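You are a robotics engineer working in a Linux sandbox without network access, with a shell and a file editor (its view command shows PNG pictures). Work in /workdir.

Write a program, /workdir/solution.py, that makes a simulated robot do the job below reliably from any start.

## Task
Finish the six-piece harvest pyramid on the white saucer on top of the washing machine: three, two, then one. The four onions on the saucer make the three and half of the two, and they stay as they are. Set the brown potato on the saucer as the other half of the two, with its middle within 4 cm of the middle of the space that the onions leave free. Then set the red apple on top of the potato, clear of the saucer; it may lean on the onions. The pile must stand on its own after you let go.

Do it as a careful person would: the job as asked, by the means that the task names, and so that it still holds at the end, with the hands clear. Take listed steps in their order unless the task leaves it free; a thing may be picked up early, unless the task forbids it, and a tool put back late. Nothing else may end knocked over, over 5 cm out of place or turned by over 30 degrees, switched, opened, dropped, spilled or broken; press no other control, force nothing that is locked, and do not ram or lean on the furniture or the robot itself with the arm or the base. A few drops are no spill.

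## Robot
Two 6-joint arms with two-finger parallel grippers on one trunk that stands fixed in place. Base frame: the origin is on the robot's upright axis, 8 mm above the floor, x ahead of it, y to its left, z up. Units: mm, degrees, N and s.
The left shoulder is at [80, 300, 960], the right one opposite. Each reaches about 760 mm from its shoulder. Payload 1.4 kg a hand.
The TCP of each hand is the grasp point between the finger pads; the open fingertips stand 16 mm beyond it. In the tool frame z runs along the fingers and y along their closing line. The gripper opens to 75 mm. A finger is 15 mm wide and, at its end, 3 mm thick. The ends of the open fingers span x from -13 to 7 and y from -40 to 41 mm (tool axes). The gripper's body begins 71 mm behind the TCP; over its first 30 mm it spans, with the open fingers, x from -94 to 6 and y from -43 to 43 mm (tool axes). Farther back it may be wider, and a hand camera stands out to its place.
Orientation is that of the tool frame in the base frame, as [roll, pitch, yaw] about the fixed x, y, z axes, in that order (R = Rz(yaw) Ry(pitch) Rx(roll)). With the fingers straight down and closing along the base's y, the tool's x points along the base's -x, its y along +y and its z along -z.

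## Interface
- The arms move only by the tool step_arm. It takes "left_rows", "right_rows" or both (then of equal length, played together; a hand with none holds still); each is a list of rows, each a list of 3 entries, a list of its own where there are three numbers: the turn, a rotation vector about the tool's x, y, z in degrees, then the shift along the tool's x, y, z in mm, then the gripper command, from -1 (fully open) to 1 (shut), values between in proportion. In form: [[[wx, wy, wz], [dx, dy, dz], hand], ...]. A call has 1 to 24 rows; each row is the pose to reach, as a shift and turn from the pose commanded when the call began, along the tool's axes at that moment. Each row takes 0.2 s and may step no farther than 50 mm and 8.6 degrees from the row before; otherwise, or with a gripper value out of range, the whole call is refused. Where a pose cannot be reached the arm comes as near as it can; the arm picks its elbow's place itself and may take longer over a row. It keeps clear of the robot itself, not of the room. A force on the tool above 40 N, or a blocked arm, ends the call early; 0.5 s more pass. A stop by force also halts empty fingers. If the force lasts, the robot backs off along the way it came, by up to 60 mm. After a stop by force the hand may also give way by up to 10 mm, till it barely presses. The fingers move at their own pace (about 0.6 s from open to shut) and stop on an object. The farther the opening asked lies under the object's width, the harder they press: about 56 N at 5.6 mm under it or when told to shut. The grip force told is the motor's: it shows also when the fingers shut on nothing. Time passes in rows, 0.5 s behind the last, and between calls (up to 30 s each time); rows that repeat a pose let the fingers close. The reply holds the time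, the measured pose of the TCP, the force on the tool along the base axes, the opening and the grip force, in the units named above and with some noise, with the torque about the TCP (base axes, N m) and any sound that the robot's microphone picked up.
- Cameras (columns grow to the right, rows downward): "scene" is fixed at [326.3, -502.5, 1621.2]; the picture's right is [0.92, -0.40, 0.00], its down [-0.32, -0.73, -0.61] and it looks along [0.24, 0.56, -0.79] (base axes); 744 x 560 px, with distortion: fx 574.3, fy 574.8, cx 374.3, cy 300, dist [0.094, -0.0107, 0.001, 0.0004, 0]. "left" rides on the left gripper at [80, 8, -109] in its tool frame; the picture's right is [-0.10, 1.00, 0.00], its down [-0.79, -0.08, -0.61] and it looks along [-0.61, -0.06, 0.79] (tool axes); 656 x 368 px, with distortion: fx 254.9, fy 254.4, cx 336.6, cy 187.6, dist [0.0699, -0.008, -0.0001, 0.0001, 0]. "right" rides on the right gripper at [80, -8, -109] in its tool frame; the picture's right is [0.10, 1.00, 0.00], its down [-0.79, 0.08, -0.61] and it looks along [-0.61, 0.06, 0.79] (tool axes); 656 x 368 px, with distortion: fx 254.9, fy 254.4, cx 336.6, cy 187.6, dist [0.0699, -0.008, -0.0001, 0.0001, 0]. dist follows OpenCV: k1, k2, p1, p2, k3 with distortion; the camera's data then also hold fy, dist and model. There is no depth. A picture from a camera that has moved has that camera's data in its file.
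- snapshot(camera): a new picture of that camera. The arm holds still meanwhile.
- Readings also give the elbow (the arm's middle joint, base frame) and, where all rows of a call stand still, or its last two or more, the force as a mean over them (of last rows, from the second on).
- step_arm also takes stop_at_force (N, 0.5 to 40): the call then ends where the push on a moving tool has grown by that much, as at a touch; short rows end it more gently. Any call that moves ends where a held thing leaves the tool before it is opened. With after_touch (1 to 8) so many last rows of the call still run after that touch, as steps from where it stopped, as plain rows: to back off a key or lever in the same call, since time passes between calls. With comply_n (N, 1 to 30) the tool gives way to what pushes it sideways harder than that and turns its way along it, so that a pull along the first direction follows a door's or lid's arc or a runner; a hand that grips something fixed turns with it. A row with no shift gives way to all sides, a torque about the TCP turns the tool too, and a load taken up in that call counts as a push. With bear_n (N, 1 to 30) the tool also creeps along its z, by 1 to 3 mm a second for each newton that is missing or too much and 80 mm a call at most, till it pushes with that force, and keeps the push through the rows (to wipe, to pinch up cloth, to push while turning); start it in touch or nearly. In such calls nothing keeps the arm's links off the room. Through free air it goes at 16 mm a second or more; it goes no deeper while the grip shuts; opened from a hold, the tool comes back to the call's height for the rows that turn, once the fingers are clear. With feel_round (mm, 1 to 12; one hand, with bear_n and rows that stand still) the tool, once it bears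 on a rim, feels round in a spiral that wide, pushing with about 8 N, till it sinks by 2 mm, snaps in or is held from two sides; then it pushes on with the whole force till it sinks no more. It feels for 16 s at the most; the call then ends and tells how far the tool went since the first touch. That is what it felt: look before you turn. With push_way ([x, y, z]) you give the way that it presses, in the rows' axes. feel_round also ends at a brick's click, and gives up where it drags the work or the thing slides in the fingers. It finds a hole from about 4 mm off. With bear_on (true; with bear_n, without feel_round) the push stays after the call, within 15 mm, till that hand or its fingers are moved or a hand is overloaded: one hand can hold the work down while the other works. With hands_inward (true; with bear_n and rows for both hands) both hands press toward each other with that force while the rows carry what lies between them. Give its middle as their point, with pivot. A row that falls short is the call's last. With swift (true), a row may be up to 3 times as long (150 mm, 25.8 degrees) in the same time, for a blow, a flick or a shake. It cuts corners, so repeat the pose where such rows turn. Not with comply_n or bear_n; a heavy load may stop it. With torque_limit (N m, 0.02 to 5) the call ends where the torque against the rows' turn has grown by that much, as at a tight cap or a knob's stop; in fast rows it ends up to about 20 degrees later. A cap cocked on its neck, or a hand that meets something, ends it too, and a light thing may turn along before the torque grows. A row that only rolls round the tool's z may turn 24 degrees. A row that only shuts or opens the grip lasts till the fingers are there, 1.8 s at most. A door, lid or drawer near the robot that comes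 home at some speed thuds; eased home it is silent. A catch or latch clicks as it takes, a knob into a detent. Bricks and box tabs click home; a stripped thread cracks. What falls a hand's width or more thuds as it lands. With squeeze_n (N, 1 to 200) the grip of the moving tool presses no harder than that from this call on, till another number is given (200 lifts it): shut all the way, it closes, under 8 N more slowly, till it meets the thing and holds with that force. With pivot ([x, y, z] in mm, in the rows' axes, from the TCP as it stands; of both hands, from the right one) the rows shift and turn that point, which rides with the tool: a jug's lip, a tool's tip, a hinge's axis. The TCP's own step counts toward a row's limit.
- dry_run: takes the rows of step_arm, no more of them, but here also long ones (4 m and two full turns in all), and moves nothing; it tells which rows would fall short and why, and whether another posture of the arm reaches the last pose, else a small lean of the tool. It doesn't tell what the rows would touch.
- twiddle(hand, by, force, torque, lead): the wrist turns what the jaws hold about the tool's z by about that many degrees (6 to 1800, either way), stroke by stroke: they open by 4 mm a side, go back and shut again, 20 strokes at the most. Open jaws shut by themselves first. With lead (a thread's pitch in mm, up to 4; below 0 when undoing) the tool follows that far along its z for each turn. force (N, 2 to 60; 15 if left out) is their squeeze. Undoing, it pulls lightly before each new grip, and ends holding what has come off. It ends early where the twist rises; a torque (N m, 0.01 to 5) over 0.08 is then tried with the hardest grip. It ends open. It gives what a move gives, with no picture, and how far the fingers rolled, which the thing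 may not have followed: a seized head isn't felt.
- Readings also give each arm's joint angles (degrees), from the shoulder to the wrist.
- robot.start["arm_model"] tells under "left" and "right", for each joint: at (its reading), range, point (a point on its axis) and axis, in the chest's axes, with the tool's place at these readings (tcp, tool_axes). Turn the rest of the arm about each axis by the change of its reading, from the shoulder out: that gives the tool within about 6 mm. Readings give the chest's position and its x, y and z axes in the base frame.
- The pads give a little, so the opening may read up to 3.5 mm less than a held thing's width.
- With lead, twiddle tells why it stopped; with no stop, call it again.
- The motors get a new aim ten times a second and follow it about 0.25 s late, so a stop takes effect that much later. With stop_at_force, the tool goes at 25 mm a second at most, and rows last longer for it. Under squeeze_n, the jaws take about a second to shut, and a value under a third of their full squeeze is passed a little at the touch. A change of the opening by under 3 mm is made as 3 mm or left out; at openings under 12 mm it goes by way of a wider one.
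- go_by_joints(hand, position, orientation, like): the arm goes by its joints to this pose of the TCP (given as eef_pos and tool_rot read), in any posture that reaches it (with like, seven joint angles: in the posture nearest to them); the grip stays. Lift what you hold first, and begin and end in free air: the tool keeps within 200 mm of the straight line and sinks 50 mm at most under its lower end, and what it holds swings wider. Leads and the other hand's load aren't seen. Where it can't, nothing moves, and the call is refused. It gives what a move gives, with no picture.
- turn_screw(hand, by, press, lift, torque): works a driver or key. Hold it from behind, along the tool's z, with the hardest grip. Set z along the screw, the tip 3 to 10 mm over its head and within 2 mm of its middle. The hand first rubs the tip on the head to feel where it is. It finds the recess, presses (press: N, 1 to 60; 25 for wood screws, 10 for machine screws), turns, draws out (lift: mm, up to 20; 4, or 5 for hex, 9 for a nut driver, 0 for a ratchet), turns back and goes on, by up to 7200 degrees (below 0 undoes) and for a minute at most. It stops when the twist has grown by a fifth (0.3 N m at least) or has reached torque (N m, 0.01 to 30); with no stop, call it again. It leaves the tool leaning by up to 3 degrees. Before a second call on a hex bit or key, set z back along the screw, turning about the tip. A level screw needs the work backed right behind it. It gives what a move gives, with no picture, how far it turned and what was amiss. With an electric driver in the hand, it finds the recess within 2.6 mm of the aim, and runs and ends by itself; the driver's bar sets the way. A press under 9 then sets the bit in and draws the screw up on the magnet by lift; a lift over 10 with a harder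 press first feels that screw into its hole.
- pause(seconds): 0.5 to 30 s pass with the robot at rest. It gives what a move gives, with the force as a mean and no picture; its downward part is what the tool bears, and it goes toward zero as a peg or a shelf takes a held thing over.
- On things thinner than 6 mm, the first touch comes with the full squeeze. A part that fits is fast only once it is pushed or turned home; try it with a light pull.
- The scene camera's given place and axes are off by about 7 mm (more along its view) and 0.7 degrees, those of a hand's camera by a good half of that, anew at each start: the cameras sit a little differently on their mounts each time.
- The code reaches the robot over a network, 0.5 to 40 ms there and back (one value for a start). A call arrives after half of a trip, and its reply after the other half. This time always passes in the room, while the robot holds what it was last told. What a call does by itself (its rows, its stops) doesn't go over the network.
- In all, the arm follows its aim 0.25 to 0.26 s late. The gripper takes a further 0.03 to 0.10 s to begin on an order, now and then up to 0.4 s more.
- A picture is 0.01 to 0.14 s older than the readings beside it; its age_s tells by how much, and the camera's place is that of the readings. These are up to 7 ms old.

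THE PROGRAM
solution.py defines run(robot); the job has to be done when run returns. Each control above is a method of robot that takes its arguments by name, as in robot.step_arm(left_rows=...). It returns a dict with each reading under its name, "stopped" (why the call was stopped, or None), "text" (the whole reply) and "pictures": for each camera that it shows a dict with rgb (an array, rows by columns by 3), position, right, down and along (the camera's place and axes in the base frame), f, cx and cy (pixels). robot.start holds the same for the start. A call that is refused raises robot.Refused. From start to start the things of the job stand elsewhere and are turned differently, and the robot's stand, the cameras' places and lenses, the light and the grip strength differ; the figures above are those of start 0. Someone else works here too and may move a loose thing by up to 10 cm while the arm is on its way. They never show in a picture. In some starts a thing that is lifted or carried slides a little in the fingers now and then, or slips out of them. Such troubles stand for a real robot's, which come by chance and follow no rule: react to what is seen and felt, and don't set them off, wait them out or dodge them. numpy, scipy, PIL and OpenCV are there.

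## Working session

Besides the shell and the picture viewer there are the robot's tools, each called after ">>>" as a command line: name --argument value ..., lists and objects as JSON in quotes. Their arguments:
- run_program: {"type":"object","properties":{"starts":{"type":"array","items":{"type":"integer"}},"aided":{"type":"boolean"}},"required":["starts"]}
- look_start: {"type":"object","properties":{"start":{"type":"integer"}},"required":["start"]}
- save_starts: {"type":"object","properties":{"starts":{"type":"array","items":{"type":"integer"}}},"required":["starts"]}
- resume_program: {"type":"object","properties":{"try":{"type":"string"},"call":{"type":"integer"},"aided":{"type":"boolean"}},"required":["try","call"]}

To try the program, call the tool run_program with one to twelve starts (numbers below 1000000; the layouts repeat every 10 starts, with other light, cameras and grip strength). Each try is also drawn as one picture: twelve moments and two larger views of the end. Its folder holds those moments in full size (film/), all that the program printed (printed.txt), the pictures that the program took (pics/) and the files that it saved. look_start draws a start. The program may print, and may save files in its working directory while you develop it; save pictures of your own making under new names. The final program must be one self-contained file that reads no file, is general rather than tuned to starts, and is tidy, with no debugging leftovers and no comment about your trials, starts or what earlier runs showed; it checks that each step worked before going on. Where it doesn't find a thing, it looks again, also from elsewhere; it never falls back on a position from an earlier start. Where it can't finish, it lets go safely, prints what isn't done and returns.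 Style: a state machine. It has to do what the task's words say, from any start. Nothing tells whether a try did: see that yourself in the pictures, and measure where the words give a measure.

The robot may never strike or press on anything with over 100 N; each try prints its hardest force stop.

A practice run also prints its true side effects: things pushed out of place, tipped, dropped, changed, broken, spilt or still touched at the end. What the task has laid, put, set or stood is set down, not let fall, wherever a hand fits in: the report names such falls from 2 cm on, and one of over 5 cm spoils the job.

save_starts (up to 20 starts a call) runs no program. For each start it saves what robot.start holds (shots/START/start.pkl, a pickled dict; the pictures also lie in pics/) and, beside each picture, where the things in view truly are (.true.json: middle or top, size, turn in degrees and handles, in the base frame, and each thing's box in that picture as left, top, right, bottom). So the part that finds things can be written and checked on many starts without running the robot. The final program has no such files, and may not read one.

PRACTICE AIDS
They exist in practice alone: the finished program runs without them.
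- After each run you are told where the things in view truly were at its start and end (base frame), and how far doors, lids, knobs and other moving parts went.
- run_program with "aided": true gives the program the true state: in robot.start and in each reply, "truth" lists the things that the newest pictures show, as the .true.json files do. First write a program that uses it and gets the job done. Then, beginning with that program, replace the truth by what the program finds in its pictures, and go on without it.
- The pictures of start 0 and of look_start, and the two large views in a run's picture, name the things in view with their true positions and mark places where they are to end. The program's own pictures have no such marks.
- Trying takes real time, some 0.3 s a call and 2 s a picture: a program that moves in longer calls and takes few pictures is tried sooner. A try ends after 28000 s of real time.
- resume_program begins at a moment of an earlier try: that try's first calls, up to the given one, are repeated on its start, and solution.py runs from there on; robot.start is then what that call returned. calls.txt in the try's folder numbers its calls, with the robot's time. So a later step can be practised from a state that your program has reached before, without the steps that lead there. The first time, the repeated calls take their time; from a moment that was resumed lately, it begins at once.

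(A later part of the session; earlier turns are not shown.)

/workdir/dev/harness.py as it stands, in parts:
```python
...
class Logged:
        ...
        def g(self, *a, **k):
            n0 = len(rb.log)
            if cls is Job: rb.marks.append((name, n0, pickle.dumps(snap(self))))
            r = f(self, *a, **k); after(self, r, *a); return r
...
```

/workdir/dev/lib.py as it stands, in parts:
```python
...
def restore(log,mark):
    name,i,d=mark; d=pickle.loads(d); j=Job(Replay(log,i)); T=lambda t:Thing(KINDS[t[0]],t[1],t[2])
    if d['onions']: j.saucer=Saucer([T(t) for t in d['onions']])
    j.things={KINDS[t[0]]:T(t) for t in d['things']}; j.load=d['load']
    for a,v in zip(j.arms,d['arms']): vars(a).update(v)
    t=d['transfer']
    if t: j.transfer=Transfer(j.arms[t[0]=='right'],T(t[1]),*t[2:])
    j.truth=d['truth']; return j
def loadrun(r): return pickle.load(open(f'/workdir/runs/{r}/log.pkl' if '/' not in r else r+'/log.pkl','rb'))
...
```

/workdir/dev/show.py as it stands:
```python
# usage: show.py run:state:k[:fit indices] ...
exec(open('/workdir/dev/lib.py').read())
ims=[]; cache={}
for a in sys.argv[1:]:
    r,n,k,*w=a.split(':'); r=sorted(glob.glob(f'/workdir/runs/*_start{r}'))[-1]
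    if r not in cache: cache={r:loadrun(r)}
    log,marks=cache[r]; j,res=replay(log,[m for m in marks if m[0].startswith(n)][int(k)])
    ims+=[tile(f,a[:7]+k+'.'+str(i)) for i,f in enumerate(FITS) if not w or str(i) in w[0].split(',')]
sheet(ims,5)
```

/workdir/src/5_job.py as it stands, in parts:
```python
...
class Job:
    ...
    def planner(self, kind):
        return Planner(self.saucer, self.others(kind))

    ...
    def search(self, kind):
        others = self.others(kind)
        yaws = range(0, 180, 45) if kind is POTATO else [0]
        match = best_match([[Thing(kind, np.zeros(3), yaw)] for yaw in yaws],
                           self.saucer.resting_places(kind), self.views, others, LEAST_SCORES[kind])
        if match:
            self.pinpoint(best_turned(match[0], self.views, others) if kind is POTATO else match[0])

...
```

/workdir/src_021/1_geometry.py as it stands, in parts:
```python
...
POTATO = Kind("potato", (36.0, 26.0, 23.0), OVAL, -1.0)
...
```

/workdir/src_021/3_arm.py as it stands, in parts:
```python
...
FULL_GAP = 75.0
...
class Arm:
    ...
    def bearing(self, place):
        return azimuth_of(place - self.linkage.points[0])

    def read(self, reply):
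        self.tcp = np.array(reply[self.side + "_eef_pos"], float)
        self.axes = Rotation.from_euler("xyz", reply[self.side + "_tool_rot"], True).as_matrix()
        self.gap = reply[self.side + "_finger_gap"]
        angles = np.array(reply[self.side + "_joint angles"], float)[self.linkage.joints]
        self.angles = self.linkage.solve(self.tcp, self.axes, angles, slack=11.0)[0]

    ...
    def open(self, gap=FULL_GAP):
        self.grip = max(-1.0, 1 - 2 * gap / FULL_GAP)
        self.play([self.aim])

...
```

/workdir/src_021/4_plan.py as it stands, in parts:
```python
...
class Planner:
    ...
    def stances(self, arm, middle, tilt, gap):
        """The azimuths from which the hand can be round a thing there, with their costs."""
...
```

>>> run_program --starts '[731840,208451,99172,564023,410694,877315,35566,652987,143208,920439]'

```text
start 731840: the program ran to its end; ended at 133 s after 119 calls; force stops 0; side effects: none; picture: runs/023_start731840/film.png
truly, at the start (base frame, mm): potato middle [518.0, 221.0, 864.0], turned -22.0 degrees; pot saucer middle [688.0, 53.0, 855.0], turned 1.0 degrees; apple middle [758.0, -180.0, 872.0], turned 121.0 degrees; washing machine power button middle [367.0, -215.0, 794.0], slid to -0.0 (shut 0.0, open 3.0); detergent drawer middle [418.0, 231.0, 758.0], slid to 0.0 (shut 0.0, open 140.0); washing machine start button middle [367.0, -215.0, 748.0], slid to -0.0 (shut 0.0, open 3.0); washing machine programme dial middle [349.0, 39.0, 769.0], turned to -0.0 degrees (shut 0.0, open 240.0); onion middle [704.0, 114.0, 896.0], turned 1.0 degrees; onion middle [655.0, 18.0, 896.0], turned 1.0 degrees; onion middle [710.0, 54.0, 896.0], turned 1.0 degrees; walnut middle [814.0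, 221.0, 856.0], turned 1.0 degrees; onion middle [707.0, -8.0, 896.0], turned 1.0 degrees
truly, at the end (base frame, mm): potato middle [636.0, 88.0, 892.0], turned -25.0 degrees; pot saucer middle [688.0, 53.0, 855.0], turned 1.0 degrees; apple middle [635.0, 86.0, 946.0], turned 161.0 degrees; washing machine power button middle [367.0, -215.0, 794.0], slid to -0.0 (shut 0.0, open 3.0); detergent drawer middle [418.0, 231.0, 758.0], slid to 0.0 (shut 0.0, open 140.0); washing machine start button middle [367.0, -215.0, 748.0], slid to -0.0 (shut 0.0, open 3.0); onion middle [704.0, 114.0, 896.0], turned 1.0 degrees; onion middle [655.0, 18.0, 896.0], turned 1.0 degrees
truly, parts that move: washing machine power button slides from 0 (shut) to 3 (open) mm: -0 at the start, -0 to -0 on the way, -0 at the end; detergent drawer slides from 0 (shut) to 140 (open) mm: 0 at the start, 0 to 0 on the way, 0 at the end; washing machine start button slides from 0 (shut) to 3 (open) mm: -0 at the start, -0 to -0 on the way, -0 at the end; washing machine programme dial turns from 0 (shut) to 240 (open) degrees: -0 at the start, -0 to -0 on the way, -0 at the end; washer water tap turns from 0 (shut) to 90 (open) degrees: 90 at the start, 90 to 90 on the way, 90 at the end

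start 208451: the program ran to its end; ended at 134 s after 114 calls; force stops 0; side effects: none; picture: runs/023_start208451/film.png
truly, at the start (base frame, mm): potato middle [586.0, 294.0, 883.0], turned -26.0 degrees; pot saucer middle [729.0, 70.0, 874.0], turned 5.0 degrees; apple middle [667.0, -155.0, 891.0], turned -34.0 degrees; detergent drawer middle [492.0, 236.0, 777.0], slid to 0.0 (shut 0.0, open 140.0); washing machine start button middle [468.0, -213.0, 767.0], slid to -0.0 (shut 0.0, open 3.0); washing machine programme dial middle [435.0, 41.0, 788.0], turned to -0.0 degrees (shut 0.0, open 240.0); onion middle [742.0, 133.0, 915.0], turned 5.0 degrees; onion middle [698.0, 34.0, 915.0], turned 5.0 degrees; onion middle [751.0, 72.0, 915.0], turned 5.0 degrees; walnut middle [845.0, 246.0, 875.0], turned 5.0 degrees
truly, at the end (base frame, mm): potato middle [675.0, 103.0, 911.0], turned -42.0 degrees; pot saucer middle [729.0, 70.0, 874.0], turned 5.0 degrees; apple middle [676.0, 104.0, 965.0], turned -3.0 degrees; washing machine power button middle [468.0, -213.0, 813.0], slid to -0.0 (shut 0.0, open 3.0); detergent drawer middle [492.0, 236.0, 777.0], slid to 0.0 (shut 0.0, open 140.0); washing machine start button middle [468.0, -213.0, 767.0], slid to -0.0 (shut 0.0, open 3.0); washing machine programme dial middle [435.0, 41.0, 788.0], turned to -0.0 degrees (shut 0.0, open 240.0)
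truly, parts that move: detergent drawer slides from 0 (shut) to 140 (open) mm: 0 at the start, 0 to 0 on the way, 0 at the end; washing machine start button slides from 0 (shut) to 3 (open) mm: -0 at the start, -0 to -0 on the way, -0 at the end; washing machine programme dial turns from 0 (shut) to 240 (open) degrees: -0 at the start, -0 to -0 on the way, -0 at the end; washing machine power button slides from 0 (shut) to 3 (open) mm: -0 at the start, -0 to -0 on the way, -0 at the end

start 99172: the program ran to its end; ended at 100 s after 93 calls; force stops 0; side effects: none; picture: runs/023_start99172/film.png
truly, at the start (base frame, mm): potato middle [654.0, 238.0, 864.0], turned -75.0 degrees; pot saucer middle [615.0, -2.0, 855.0], turned 6.0 degrees; apple middle [694.0, -234.0, 872.0], turned 1.0 degrees; onion middle [584.0, -40.0, 896.0], turned 6.0 degrees; onion middle [626.0, 60.0, 896.0], turned 6.0 degrees; onion middle [639.0, -61.0, 896.0], turned 6.0 degrees; walnut middle [726.0, 176.0, 857.0], turned 6.0 degrees; onion middle [636.0, 0.0, 896.0], turned 6.0 degrees
truly, at the end (base frame, mm): potato middle [565.0, 30.0, 892.0], turned -38.0 degrees; pot saucer middle [615.0, -2.0, 855.0], turned 6.0 degrees; apple middle [565.0, 29.0, 946.0], turned 27.0 degrees; onion middle [584.0, -40.0, 896.0], turned 6.0 degrees; onion middle [626.0, 60.0, 896.0], turned 6.0 degrees; onion middle [639.0, -61.0, 896.0], turned 6.0 degrees
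truly, parts that move: washing machine programme dial turns from 0 (shut) to 240 (open) degrees: -0 at the start, -0 to -0 on the way, -0 at the end; detergent drawer slides from 0 (shut) to 140 (open) mm: 0 at the start, 0 to 0 on the way, 0 at the end; washer water tap turns from 0 (shut) to 90 (open) degrees: 90 at the start, 90 to 90 on the way, 90 at the end

start 564023: the program ran to its end; ended at 93 s after 93 calls; force stops 0; side effects: none; picture: runs/023_start564023/film.png
truly, at the start (base frame, mm): potato middle [513.0, 184.0, 872.0], turned -48.0 degrees; pot saucer middle [527.0, 32.0, 863.0], turned 3.0 degrees; apple middle [542.0, -165.0, 880.0], turned 4.0 degrees; washing machine power button middle [401.0, -236.0, 802.0], slid to -0.0 (shut 0.0, open 3.0); washing machine start button middle [401.0, -236.0, 756.0], slid to -0.0 (shut 0.0, open 3.0); detergent drawer middle [438.0, 212.0, 767.0], slid to 0.0 (shut 0.0, open 140.0); onion middle [542.0, 94.0, 904.0], turned 3.0 degrees; walnut middle [648.0, 204.0, 864.0], turned 3.0 degrees; washing machine programme dial middle [375.0, 18.0, 777.0], turned to -0.0 degrees (shut 0.0, open 240.0); onion middle [549.0, 33.0, 904.0], turned 3.0 degrees; onion middle [549.0, -28.0, 904.0], turned 3.0 degrees; onion middle [495.0, -4.0, 904.0], turned 3.0 degrees
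truly, at the end (base frame, mm): potato middle [474.0, 68.0, 900.0], turned -33.0 degrees; pot saucer middle [528.0, 32.0, 863.0], turned 3.0 degrees; apple middle [473.0, 66.0, 954.0], turned 30.0 degrees; washing machine power button middle [401.0, -236.0, 802.0], slid to -0.0 (shut 0.0, open 3.0); onion middle [542.0, 94.0, 904.0], turned 3.0 degrees; washing machine start button middle [401.0, -236.0, 756.0], slid to -0.0 (shut 0.0, open 3.0); onion middle [495.0, -4.0, 904.0], turned 3.0 degrees; detergent drawer middle [438.0, 212.0, 767.0], slid to 0.0 (shut 0.0, open 140.0); onion middle [549.0, -28.0, 904.0], turned 3.0 degrees; onion middle [549.0, 33.0, 904.0], turned 3.0 degrees; walnut middle [648.0, 204.0, 864.0], turned 3.0 degrees; washing machine programme dial middle [375.0, 18.0, 777.0], turned to -0.0 degrees (shut 0.0, open 240.0)
truly, parts that move: washing machine power button slides from 0 (shut) to 3 (open) mm: -0 at the start, -0 to -0 on the way, -0 at the end; washing machine start button slides from 0 (shut) to 3 (open) mm: -0 at the start, -0 to -0 on the way, -0 at the end; detergent drawer slides from 0 (shut) to 140 (open) mm: 0 at the start, 0 to 0 on the way, 0 at the end; washing machine programme dial turns from 0 (shut) to 240 (open) degrees: -0 at the start, -0 to -0 on the way, -0 at the end

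start 410694: the program ran to its end; ended at 140 s after 122 calls; force stops 0; side effects: none; picture: runs/023_start410694/film.png
truly, at the start (base frame, mm): potato middle [631.0, 272.0, 876.0], turned 45.0 degrees; pot saucer middle [660.0, 74.0, 867.0], turned 6.0 degrees; apple middle [751.0, -129.0, 884.0], turned 103.0 degrees; washing machine power button middle [457.0, -209.0, 806.0], slid to -0.0 (shut 0.0, open 3.0); detergent drawer middle [471.0, 240.0, 771.0], slid to 0.0 (shut 0.0, open 140.0); washing machine start button middle [457.0, -209.0, 760.0], slid to -0.0 (shut 0.0, open 3.0); washing machine programme dial middle [418.0, 44.0, 781.0], turned to -0.0 degrees (shut 0.0, open 240.0); onion middle [672.0, 137.0, 908.0], turned 6.0 degrees; onion middle [630.0, 37.0, 908.0], turned 6.0 degrees; onion middle [682.0, 77.0, 908.0], turned 6.0 degrees; walnut middle [772.0, 252.0, 869.0], turned 6.0 degrees; onion middle [685.0, 16.0, 908.0], turned 6.0 degrees
truly, at the end (base frame, mm): potato middle [611.0, 111.0, 904.0], turned -13.0 degrees; pot saucer middle [660.0, 74.0, 867.0], turned 6.0 degrees; apple middle [610.0, 113.0, 958.0], turned 136.0 degrees; washing machine power button middle [457.0, -209.0, 806.0], slid to -0.0 (shut 0.0, open 3.0); detergent drawer middle [471.0, 240.0, 771.0], slid to 0.0 (shut 0.0, open 140.0); washing machine start button middle [457.0, -209.0, 760.0], slid to -0.0 (shut 0.0, open 3.0); washing machine programme dial middle [418.0, 44.0, 781.0], turned to -0.0 degrees (shut 0.0, open 240.0); onion middle [672.0, 137.0, 908.0], turned 6.0 degrees; onion middle [630.0, 37.0, 908.0], turned 6.0 degrees; onion middle [682.0, 77.0, 908.0], turned 6.0 degrees
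truly, parts that move: washing machine power button slides from 0 (shut) to 3 (open) mm: -0 at the start, -0 to -0 on the way, -0 at the end; detergent drawer slides from 0 (shut) to 140 (open) mm: 0 at the start, 0 to 0 on the way, 0 at the end; washing machine start button slides from 0 (shut) to 3 (open) mm: -0 at the start, -0 to -0 on the way, -0 at the end; washing machine programme dial turns from 0 (shut) to 240 (open) degrees: -0 at the start, -0 to -0 on the way, -0 at the end

start 877315: the program ran to its end; ended at 94 s after 84 calls; force stops 0; side effects: none; picture: runs/023_start877315/film.png
truly, at the start (base frame, mm): potato middle [651.0, 202.0, 868.0], turned 179.0 degrees; pot saucer middle [655.0, -25.0, 859.0], turned 2.0 degrees; apple middle [631.0, -276.0, 876.0], turned 29.0 degrees; washing machine power button middle [421.0, -291.0, 798.0], slid to -0.0 (shut 0.0, open 3.0); washing machine start button middle [421.0, -291.0, 752.0], slid to -0.0 (shut 0.0, open 3.0); detergent drawer middle [471.0, 155.0, 763.0], slid to 0.0 (shut 0.0, open 140.0); washing machine programme dial middle [402.0, -37.0, 773.0], turned to -0.0 degrees (shut 0.0, open 240.0); onion middle [622.0, -60.0, 900.0], turned 2.0 degrees; onion middle [674.0, -85.0, 900.0], turned 2.0 degrees; onion middle [671.0, 36.0, 900.0], turned 2.0 degrees; onion middle [677.0, -24.0, 900.0], turned 2.0 degrees; walnut middle [780.0, 143.0, 860.0], turned 2.0 degrees
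truly, at the end (base frame, mm): potato middle [600.0, 13.0, 896.0], turned 153.0 degrees; pot saucer middle [655.0, -25.0, 859.0], turned 1.0 degrees; apple middle [601.0, 13.0, 950.0], turned 56.0 degrees; washing machine power button middle [421.0, -291.0, 798.0], slid to -0.0 (shut 0.0, open 3.0); washing machine start button middle [421.0, -291.0, 752.0], slid to -0.0 (shut 0.0, open 3.0); detergent drawer middle [471.0, 155.0, 763.0], slid to 0.0 (shut 0.0, open 140.0); onion middle [622.0, -60.0, 900.0], turned 1.0 degrees; washing machine programme dial middle [402.0, -37.0, 773.0], turned to -0.0 degrees (shut 0.0, open 240.0); onion middle [674.0, -85.0, 900.0], turned 1.0 degrees
truly, parts that move: washing machine power button slides from 0 (shut) to 3 (open) mm: -0 at the start, -0 to -0 on the way, -0 at the end; washing machine start button slides from 0 (shut) to 3 (open) mm: -0 at the start, -0 to -0 on the way, -0 at the end; detergent drawer slides from 0 (shut) to 140 (open) mm: 0 at the start, 0 to 0 on the way, 0 at the end; washing machine programme dial turns from 0 (shut) to 240 (open) degrees: -0 at the start, -0 to -0 on the way, -0 at the end

start 35566: the program ran to its end; ended at 89 s after 88 calls; force stops 0; side effects: none; picture: runs/023_start35566/film.png
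truly, at the start (base frame, mm): potato middle [585.0, 197.0, 874.0], turned 12.0 degrees; pot saucer middle [522.0, -33.0, 865.0], turned -5.0 degrees; apple middle [417.0, -284.0, 882.0], turned 127.0 degrees; washing machine power button middle [358.0, -279.0, 804.0], slid to -0.0 (shut 0.0, open 3.0); washing machine start button middle [358.0, -279.0, 758.0], slid to -0.0 (shut 0.0, open 3.0); detergent drawer middle [461.0, 158.0, 769.0], slid to 0.0 (shut 0.0, open 140.0); onion middle [484.0, -64.0, 906.0], turned -5.0 degrees; washing machine programme dial middle [370.0, -24.0, 779.0], turned to -0.0 degrees (shut 0.0, open 240.0); onion middle [534.0, -96.0, 906.0], turned -5.0 degrees; onion middle [545.0, 26.0, 906.0], turned -5.0 degrees; walnut middle [666.0, 119.0, 867.0], turned -5.0 degrees; onion middle [543.0, -35.0, 906.0], turned -5.0 degrees
truly, at the end (base frame, mm): potato middle [477.0, 12.0, 902.0], turned -28.0 degrees; pot saucer middle [522.0, -33.0, 865.0], turned -5.0 degrees; apple middle [472.0, 10.0, 956.0], turned 161.0 degrees; washing machine power button middle [358.0, -279.0, 804.0], slid to -0.0 (shut 0.0, open 3.0); onion middle [485.0, -64.0, 906.0], turned -5.0 degrees; onion middle [534.0, -96.0, 906.0], turned -5.0 degrees; washing machine start button middle [358.0, -279.0, 758.0], slid to -0.0 (shut 0.0, open 3.0); onion middle [544.0, -35.0, 906.0], turned -5.0 degrees; detergent drawer middle [461.0, 158.0, 769.0], slid to 0.0 (shut 0.0, open 140.0); onion middle [545.0, 26.0, 906.0], turned -5.0 degrees; walnut middle [666.0, 119.0, 867.0], turned -5.0 degrees
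truly, parts that move: washing machine power button slides from 0 (shut) to 3 (open) mm: -0 at the start, -0 to -0 on the way, -0 at the end; washing machine start button slides from 0 (shut) to 3 (open) mm: -0 at the start, -0 to -0 on the way, -0 at the end; detergent drawer slides from 0 (shut) to 140 (open) mm: 0 at the start, 0 to 0 on the way, 0 at the end; washing machine programme dial turns from 0 (shut) to 240 (open) degrees: -0 at the start, -0 to -0 on the way, -0 at the end

start 652987: the program ran to its end; ended at 116 s after 102 calls; force stops 0; side effects: none; picture: runs/023_start652987/film.png
truly, at the start (base frame, mm): potato middle [641.0, 107.0, 877.0], turned -118.0 degrees; pot saucer middle [546.0, -164.0, 868.0], turned -6.0 degrees; apple middle [642.0, -326.0, 885.0], turned 163.0 degrees; washing machine power button middle [348.0, -305.0, 807.0], slid to -0.0 (shut 0.0, open 3.0); washing machine start button middle [348.0, -305.0, 761.0], slid to -0.0 (shut 0.0, open 3.0); onion middle [508.0, -195.0, 909.0], turned -6.0 degrees; onion middle [557.0, -227.0, 909.0], turned -6.0 degrees; detergent drawer middle [455.0, 131.0, 771.0], slid to 0.0 (shut 0.0, open 140.0); onion middle [568.0, -167.0, 909.0], turned -6.0 degrees; onion middle [570.0, -106.0, 909.0], turned -6.0 degrees; washing machine programme dial middle [363.0, -50.0, 782.0], turned to -0.0 degrees (shut 0.0, open 240.0); walnut middle [692.0, -13.0, 869.0], turned -6.0 degrees
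truly, at the end (base frame, mm): potato middle [497.0, -119.0, 906.0], turned 151.0 degrees; pot saucer middle [546.0, -165.0, 868.0], turned -6.0 degrees; apple middle [495.0, -117.0, 960.0], turned -163.0 degrees; onion middle [509.0, -195.0, 909.0], turned -6.0 degrees; onion middle [558.0, -227.0, 909.0], turned -6.0 degrees; washing machine power button middle [348.0, -305.0, 807.0], slid to -0.0 (shut 0.0, open 3.0); onion middle [568.0, -167.0, 909.0], turned -6.0 degrees; washing machine start button middle [348.0, -305.0, 761.0], slid to -0.0 (shut 0.0, open 3.0); onion middle [570.0, -106.0, 909.0], turned -6.0 degrees; detergent drawer middle [455.0, 131.0, 771.0], slid to 0.0 (shut 0.0, open 140.0); washing machine programme dial middle [363.0, -50.0, 782.0], turned to -0.0 degrees (shut 0.0, open 240.0)
truly, parts that move: washing machine power button slides from 0 (shut) to 3 (open) mm: -0 at the start, -0 to -0 on the way, -0 at the end; washing machine start button slides from 0 (shut) to 3 (open) mm: -0 at the start, -0 to -0 on the way, -0 at the end; detergent drawer slides from 0 (shut) to 140 (open) mm: 0 at the start, 0 to 0 on the way, 0 at the end; washing machine programme dial turns from 0 (shut) to 240 (open) degrees: -0 at the start, -0 to -0 on the way, -0 at the end

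start 143208: the program ran to its end; ended at 94 s after 86 calls; force stops 0; side effects: none; picture: runs/023_start143208/film.png
truly, at the start (base frame, mm): potato middle [662.0, 284.0, 879.0], turned -10.0 degrees; pot saucer middle [643.0, 38.0, 870.0], turned 6.0 degrees; apple middle [635.0, -194.0, 887.0], turned 106.0 degrees; washing machine power button middle [330.0, -258.0, 809.0], slid to -0.0 (shut 0.0, open 3.0); washing machine start button middle [330.0, -258.0, 763.0], slid to -0.0 (shut 0.0, open 3.0); detergent drawer middle [342.0, 191.0, 773.0], slid to 0.0 (shut 0.0, open 140.0); onion middle [654.0, 101.0, 911.0], turned 6.0 degrees; walnut middle [753.0, 217.0, 871.0], turned 6.0 degrees; onion middle [613.0, 1.0, 911.0], turned 6.0 degrees; onion middle [665.0, 41.0, 911.0], turned 6.0 degrees; onion middle [667.0, -20.0, 911.0], turned 6.0 degrees
truly, at the end (base frame, mm): potato middle [591.0, 76.0, 907.0], turned -32.0 degrees; pot saucer middle [643.0, 38.0, 870.0], turned 6.0 degrees; apple middle [587.0, 72.0, 961.0], turned 133.0 degrees; washing machine power button middle [330.0, -258.0, 809.0], slid to -0.0 (shut 0.0, open 3.0); washing machine start button middle [330.0, -258.0, 763.0], slid to -0.0 (shut 0.0, open 3.0); detergent drawer middle [342.0, 191.0, 773.0], slid to 0.0 (shut 0.0, open 140.0); onion middle [654.0, 101.0, 911.0], turned 6.0 degrees; onion middle [613.0, 1.0, 911.0], turned 6.0 degrees; onion middle [665.0, 41.0, 911.0], turned 6.0 degrees
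truly, parts that move: washing machine power button slides from 0 (shut) to 3 (open) mm: -0 at the start, -0 to -0 on the way, -0 at the end; washing machine start button slides from 0 (shut) to 3 (open) mm: -0 at the start, -0 to -0 on the way, -0 at the end; detergent drawer slides from 0 (shut) to 140 (open) mm: 0 at the start, 0 to 0 on the way, 0 at the end; washing machine programme dial turns from 0 (shut) to 240 (open) degrees: -0 at the start, -0 to -0 on the way, -0 at the end; washer water tap turns from 0 (shut) to 90 (open) degrees: 90 at the start, 90 to 90 on the way, 90 at the end

start 920439: the program ran to its end; ended at 94 s after 86 calls; force stops 0; side effects: none; picture: runs/023_start920439/film.png
truly, at the start (base frame, mm): potato middle [453.0, 215.0, 869.0], turned -114.0 degrees; pot saucer middle [550.0, 43.0, 859.0], turned 1.0 degrees; apple middle [495.0, -128.0, 877.0], turned 157.0 degrees; washing machine power button middle [376.0, -307.0, 799.0], slid to -0.0 (shut 0.0, open 3.0); washing machine start button middle [376.0, -307.0, 753.0], slid to -0.0 (shut 0.0, open 3.0); detergent drawer middle [428.0, 139.0, 763.0], slid to 0.0 (shut 0.0, open 140.0); onion middle [567.0, 104.0, 900.0], turned 1.0 degrees; washing machine programme dial middle [359.0, -52.0, 774.0], turned to -0.0 degrees (shut 0.0, open 240.0); walnut middle [676.0, 211.0, 861.0], turned 1.0 degrees; onion middle [572.0, 44.0, 900.0], turned 1.0 degrees; onion middle [517.0, 8.0, 900.0], turned 1.0 degrees; onion middle [570.0, -17.0, 900.0], turned 1.0 degrees
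truly, at the end (base frame, mm): potato middle [494.0, 81.0, 896.0], turned 170.0 degrees; pot saucer middle [550.0, 43.0, 859.0], turned 1.0 degrees; apple middle [497.0, 78.0, 950.0], turned 174.0 degrees; washing machine power button middle [376.0, -307.0, 799.0], slid to -0.0 (shut 0.0, open 3.0); onion middle [567.0, 104.0, 900.0], turned 1.0 degrees; washing machine start button middle [376.0, -307.0, 753.0], slid to -0.0 (shut 0.0, open 3.0); detergent drawer middle [428.0, 139.0, 763.0], slid to 0.0 (shut 0.0, open 140.0); onion middle [517.0, 8.0, 900.0], turned 1.0 degrees; onion middle [572.0, 44.0, 900.0], turned 1.0 degrees; washing machine programme dial middle [359.0, -52.0, 774.0], turned to -0.0 degrees (shut 0.0, open 240.0); onion middle [570.0, -18.0, 900.0], turned 1.0 degrees; walnut middle [676.0, 211.0, 861.0], turned 1.0 degrees
truly, parts that move: washing machine power button slides from 0 (shut) to 3 (open) mm: -0 at the start, -0 to -0 on the way, -0 at the end; washing machine start button slides from 0 (shut) to 3 (open) mm: -0 at the start, -0 to -0 on the way, -0 at the end; detergent drawer slides from 0 (shut) to 140 (open) mm: 0 at the start, 0 to 0 on the way, 0 at the end; washing machine programme dial turns from 0 (shut) to 240 (open) degrees: -0 at the start, -0 to -0 on the way, -0 at the end
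```

```bash
cd /workdir && grep -E "Setback|Not done|stands|Trace" runs/023_*/out.txt
```

```text
runs/023_start143208/out.txt:The pyramid stands, and the hands are clear.
runs/023_start208451/out.txt:The pyramid stands, and the hands are clear.
runs/023_start35566/out.txt:The pyramid stands, and the hands are clear.
runs/023_start410694/out.txt:The pyramid stands, and the hands are clear.
runs/023_start564023/out.txt:The pyramid stands, and the hands are clear.
runs/023_start652987/out.txt:Setback: a move ended early (stopped in row 16 (left hand): the held thing left the tool; the commanded pose is now the measured one)
runs/023_start652987/out.txt:The pyramid stands, and the hands are clear.
runs/023_start731840/out.txt:The pyramid stands, and the hands are clear.
runs/023_start877315/out.txt:The pyramid stands, and the hands are clear.
runs/023_start920439/out.txt:The pyramid stands, and the hands are clear.
runs/023_start99172/out.txt:The pyramid stands, and the hands are clear.
```

```bash
cd /workdir && cut -c1-200 runs/023_start652987/out.txt; python3 - <<'E'
exec(open('dev/lib.py').read())
log,marks=loadrun('023_start652987')
for i,(n,kw,r) in enumerate(log[14:34],14):
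    if n=='step_arm' and 'left_rows' in kw: print(i,len(kw['left_rows']),r['t'],r['left_eef_pos'],r['left_tool_rot'],r['left_finger_gap'],r['left_grasp_force'],r['left_contact_force'],r['stopped'], [l for l in r['text'].split('\n') if 'ound' in l])
E
```

```text
[9 t8] survey 3 saucer [ 536.1 -162.2  880.1] apple [  89.3 -159.2   30.3] y-0 potato [ 97.3 270.3  22.1] y60 nut [145.4 147.6  15.3] y0  [0.  3.  4.5] [1.5 1.5 7.5]
[9 t8] plan left potato tilt 55 az 29 -> -36 [ 490.5 -116.7  903.1] True
[14 t17] approach drift [-2.8  4.8 -8.8] load [0. 0. 0.] gap 74.9 q3 57 
[18 t22] grasp drift [-2.8  4.8 -8.8] load [3.2 1.5 3. ] gap 57.4 q3 50 
Setback: a move ended early (stopped in row 16 (left hand): the held thing left the tool; the commanded pose is now the measured one)
[22 t31] recover drift [-2.8  4.8 -8.8] load [3.2 1.5 3. ] gap 74.9 q3 90 
[26 t34] survey 3 saucer [ 535.9 -161.9  880.5] apple [  89.2 -159.1   30.4] y-0 potato [-60.4 283.5  22.6] y3 nut [146.4 147.   14.2] y0  [-0.8  3.   4.5] [1.5 1.5 7.5]
[26 t34] plan left potato tilt 46 az 1 -> -36 [ 490.2 -116.6  903.5] True
[31 t42] approach drift [ -1.9   9.  -11.6] load [3.2 1.5 3. ] gap 74.9 q3 116 
[36 t47] grasp drift [ -1.9   9.  -11.6] load [-1.2 -0.1  5. ] gap 48.6 q3 113 
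[39 t52] carry drift [ -1.9   9.  -11.6] load [-1.2 -0.1  5. ] gap 48.6 q3 70 
[43 t55]   sight True [-85.8  73.9 101.7]  drift [ -5.2  10.  -15.3] load [-1.3 -0.1  5. ]
[47 t58]   sight True [-59.3  55.1  68.6]  drift [ -7.8  12.9 -19.3] load [-1.5 -0.   4.9]
[55 t65]   touch True [ 0.1 -0.8 -0.1]
[56 t65] lower drift [ -7.8  12.9 -19.3] load [-1.9  0.2  4.6] gap 48.6 q3 61 
[59 t69] release drift [ -7.8  12.9 -19.3] load [-1.9  0.2  4.6] gap 74.9 q3 73 
[64 t76] survey 3 saucer [ 536.2 -162.1  880.7] apple [  90.4 -159.    30.2] y0 potato [-47.5  46.7  50.8] y147 nut [146.  146.8  14.2] y0  [-0.8  3.   4.5] [1.5 1.5 7.5]
[64 t76] plan right apple tilt 40 az -10 -> 23 [ 488.7 -115.4  957.6] True
[69 t84] approach drift [-12.9   5.4  -1.5] load [-1.9  0.2  4.6] gap 74.9 q3 75 
[73 t87] grasp drift [-12.9   5.4  -1.5] load [3.2 1.2 8. ] gap 66.5 q3 67 
[76 t92] carry drift [-12.9   5.4  -1.5] load [3.2 1.2 8. ] gap 66.5 q3 95 
[80 t96]   sight True [-17.2 -16.4  78.9]  drift [-1.7  1.1 -4.6] load [3.4 1.1 8.1]
[83 t98]   sight True [ 1.  -0.1 63.9]  drift [-0.6  0.4 -6.7] load [3.3 1.3 8.1]
[92 t105]   touch True [ 3.   0.8 -3.1]
[94 t105]   sight True [ 1.8  1.9 49.9]  drift [-2.   1.4 -8. ] load [3.1 1.3 8.1]
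[94 t105] lower drift [-2.   1.4 -8. ] load [3.1 1.3 8.1] gap 66.5 q3 96 
[97 t110] release drift [-2.   1.4 -8. ] load [3.1 1.3 8.1] gap 74.9 q3 96 
[102 t115] survey 3 saucer [ 536.3 -161.3  880.9] potato [-49.3  47.5  49.9] y151 apple [-57.3  38.7 106.4] y-0 nut [145.4 149.   15.4] y0  [-0.8  3.   4.5] [1.5 1.5 7.5]
The pyramid stands, and the hands are clear.
15 1 18.3 [608.5, 86.2, 911.0] [-179.7, 55.3, -150.5] 74.9 0.1 [-3.5, 2.7, 1.9] None []
16 5 19.9 [633.9, 102.3, 887.6] [-179.8, 55.0, -150.2] 74.9 0.0 [-4.9, 2.3, 1.0] None []
17 1 21.6 [636.3, 101.7, 889.2] [-179.8, 55.2, -150.3] 57.4 19.6 [-2.6, 1.6, 0.0] None []
19 4 23.0 [622.5, 98.9, 915.7] [177.0, 53.5, -153.3] 57.4 19.8 [2.6, -0.8, -2.7] None []
20 16 27.9 [455.7, -98.2, 989.5] [-179.2, 56.7, 144.8] 26.2 0.0 [-2.7, 3.9, -1.5] stopped in row 16 (left hand): the held thing left the tool; the commanded pose is now the measured one []
21 6 29.6 [423.0, -72.7, 1028.4] [-179.7, 56.0, 144.6] 0.0 25.3 [3.5, -3.8, 0.6] None []
22 1 30.7 [423.0, -72.3, 1028.9] [-179.7, 56.1, 144.8] 74.9 0.0 [2.6, -2.7, 0.7] None []
23 16 34.5 [339.2, 271.4, 1102.7] [-179.9, 43.4, 160.1] 74.9 0.1 [1.1, -1.7, -1.9] None []
27 11 39.8 [398.7, 114.4, 960.3] [179.7, 45.8, -179.6] 74.9 0.0 [-2.6, 1.6, 0.7] None []
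28 1 40.7 [401.6, 115.4, 963.9] [-179.7, 46.2, -178.9] 74.9 0.0 [0.9, -1.1, -1.2] None []
30 3 42.0 [439.4, 111.6, 922.3] [179.6, 46.0, -179.4] 74.9 0.2 [-5.0, 2.5, 0.0] None []
32 1 43.0 [450.0, 113.5, 915.7] [179.5, 45.9, -179.4] 74.9 0.1 [-4.9, 2.0, -0.6] None []
33 5 44.5 [476.9, 110.8, 894.7] [-178.7, 46.1, -178.5] 74.9 0.0 [-3.0, 1.2, 1.1] None []
```

View /workdir/runs/023_start652987/film.png

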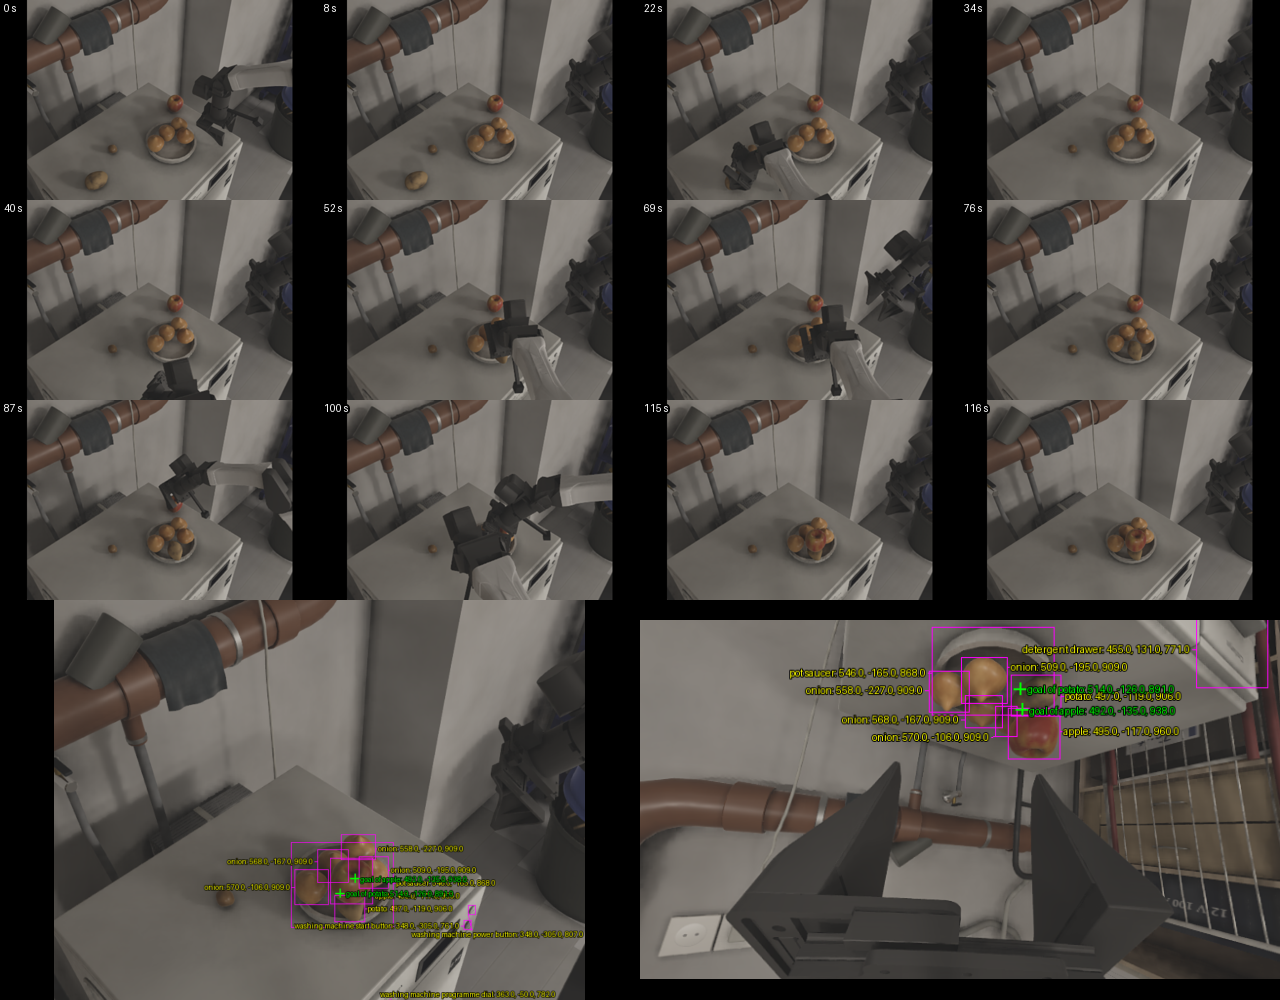

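```bash
cd /workdir && cat > dev/t19.py <<'E'
import glob,re,collections
D=collections.defaultdict(list)
for f in sorted(glob.glob('/workdir/runs/0*/out.txt')):
    s=f.split('/')[-2]; L=open(f).read().split('\n'); plan=None; g=[]; ev=''
    for l in L:
        m=re.search(r'plan (\w+) potato tilt (\d+) az (-?\d+)',l)
        if m and not plan: plan=m.groups()
        elif 'plan' in l and plan: break
        m=re.search(r'\] (grasp|carry|lower) drift .* load (\[.*?\]) gap ([\d.]+)',l)
        if m and plan: g.append(m.group(3)); ld=m.group(2) if m.group(1)=='grasp' else ld
        if 'left the tool' in l: ev='LEFT'
    if plan and g: D[s[-1]].append(f"{s[:3]}/{s[9:]} {plan[0][0]}{plan[1]}/{plan[2]} {'>'.join(dict.fromkeys(g))}{' '+ld if s[-1]=='7' else ''} {ev}")
for k in sorted(D): print(k,' | '.join(D[k] if k=='7' else [d.split(' ',1)[1] for d in D[k][-6:]]))
E
python3 dev/t19.py; grep -l "left the tool" runs/*/out.txt; ls runs/023_start652987/pics | head -30; cat runs/023_start652987/calls.txt | sed -n 18,24p
```

```text
0 l46/-10 50.0  | l46/-9 50.3>50.0  | l46/-12 50.9  | l51/-19 51.4>51.1  | l51/-15 51.0  | l46/-25 51.1 
1 l55/-10 50.2  | l55/-24 51.9  | l55/-10 50.2>50.1  | l51/-11 50.0  | l55/-10 50.1  | l55/-9 50.0 
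2 l55/-54 51.1>50.9  | l55/-55 51.0>50.4  | l55/-53 50.8  | l55/-54 51.4>50.4>50.3  | l55/-54 51.0>50.8  | l55/-54 50.7>49.9 
3 l40/-45 51.8  | l40/-39 51.1>50.9  | l40/-57 51.7>51.3  | l40/-40 51.5  | l40/-40 51.1  | l40/-38 50.9 
4 l46/35 50.8>50.4  | l46/36 50.9  | l40/32 50.5>50.2  | l46/35 50.9>50.5  | l46/43 52.1  | l46/37 50.8>50.0 
5 l51/-10 50.2  | l51/-2 51.7  | l46/-8 51.2  | l46/-1 51.8  | l46/-2 51.5  | l46/-1 51.7 
6 l40/12 51.9  | l40/14 51.9  | l40/13 51.9  | l40/4 50.7>50.0  | l40/-2 50.0  | l40/4 51.0>50.9 
7 011/37 l55/20 54.2>53.8 [5.7 3.3 4.8]  | 012/47 l55/29 56.5>56.3 [3.3 1.1 2.8]  | 013/57 l55/30 56.3>51.9>51.6 [2.8 0.8 2.2] LEFT | 018/77 l55/-67 63.1>62.1 [ 1.  -1.4  5. ]  | 019/107 l55/30 52.5>51.3 [-3.6  2.5  4.8]  | 021/97 l55/29 50.4 [6.5 2.4 8.9]  | 023/652987 l55/29 57.4 [3.2 1.5 3. ] LEFT
8 l55/3 51.8>50.5  | l55/6 50.8>50.5  | l46/-1 52.2  | l55/4 51.5>51.2  | l46/-4 52.1  | l40/-2 51.8 
9 l40/51 49.9  | l40/51 49.9  | l40/49 49.9  | l40/50 50.0  | l40/50 50.0  | l40/51 50.0 
runs/008_start9/out.txt
runs/013_start57/out.txt
runs/023_start652987/out.txt
000_left.json
000_left.png
000_right.json
000_right.png
000_scene.json
000_scene.png
002_left.json
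002_left.png
004_right.json
004_right.png
008_scene.json
008_scene.png
009_left.json
009_left.png
010_right.json
010_right.png
014_left.json
014_left.png
016_left.json
016_left.png
021_left.json
021_left.png
029_scene.json
029_scene.png
030_left.json
030_left.png
031_right.json
031_right.png
035_left.json
035_left.png
18 21.6 s snapshot
19 23.0 s step_arm
20 27.9 s step_arm
21 29.6 s step_arm
22 30.7 s step_arm
23 34.5 s step_arm
24 34.5 s snapshot
```

```bash
cd /workdir && python3 - <<'E'
exec(open('dev/lib.py').read())
log,marks=loadrun('023_start652987')
m=[m for m in marks if m[0]=='decide'][0]; j=restore(log,m); P=j.planner(POTATO); p=j.things[POTATO]; print(p.at,p.yaw)
for arm in j.arms:
    print(arm.side,'bearing',arm.bearing(p.at))
    for tilt in (32,40,46,51,55,58,60):
        f=lambda L:' '.join(f'{a:.0f}:{c:.0f}' for a,c in L)
        print(' ',tilt,'pick',f(P.stances(arm,p.at,tilt,FULL_GAP)),'| place',f(P.stances(arm,j.saucer.potato_place,tilt,65)))
E
python3 dev/show.py 652987:approach:0 652987:grasp:0 57:grasp:0 47:grasp:0 107:grasp:0 97:grasp:0 77:grasp:0 37:grasp:0 652987:grasp:1
```

```text
[633.5 108.1 874.2] 59.64670214018004
left bearing -18.509772597773512
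  32 pick -19:56 | place 
  40 pick -59:53 -51:26 -43:14 -35:8 -27:5 -19:4 -11:5 -3:8 5:14 13:25 21:53 | place -60:43 -52:35 -44:27 -36:21 -28:31 -20:43 -12:61 -4:100
  46 pick -67:46 -59:19 -51:8 -43:4 -35:1 -27:0 -19:0 -11:0 -3:1 5:3 13:8 21:19 29:45 | place -60:35 -52:29 -44:22 -36:15 -28:23 -20:31 -12:40 -4:56
  51 pick -67:25 -59:10 -51:5 -43:3 -35:1 -27:0 -19:0 -11:0 -3:1 5:3 13:5 21:10 29:24 37:72 | place -68:39 -60:35 -52:29 -44:22 -36:16 -28:23 -20:30 -12:36 -4:45
  55 pick -75:46 -67:17 -59:8 -51:5 -43:3 -35:1 -27:0 -19:0 -11:0 -3:1 5:3 13:5 21:8 29:16 37:45 | place -68:39 -60:35 -52:30 -44:23 -36:16 -28:23 -20:30 -12:36 -4:42
  58 pick  | place -68:39 -60:35 -52:30 -44:23 -36:16 -28:23 -20:30 -12:36 -4:41
  60 pick  | place -68:39 -60:36 -52:30 -44:23 -36:16 -28:23 -20:30 -12:36 -4:41
right bearing 35.43187529250807
  32 pick  | place -41:39 -33:32 -25:34 -17:37 -9:40 23:32 31:27 39:23 47:23 55:26 63:29 71:39 79:50
  40 pick  | place -41:39 -33:33 -25:35 -17:36 -9:38 23:36 31:35 39:32 47:27 55:26 63:29 71:40 79:49
  46 pick  | place -41:40 -33:33 -25:35 -17:37 -9:37 47:35 55:30 63:30 71:40 79:49
  51 pick  | place -41:40 -33:33 -25:35 -17:37 -9:37 -1:39 55:41 63:38 71:40 79:50 87:57
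  55 pick  | place -41:40 -33:33 -25:36 -17:37 -9:37 -1:39 71:42 79:50 87:57
  58 pick  | place -41:40 -33:33 -25:36 -17:37 -9:37 -1:38
  60 pick  | place -41:40 -33:34 -25:36 -17:37 -9:37 -1:38
```

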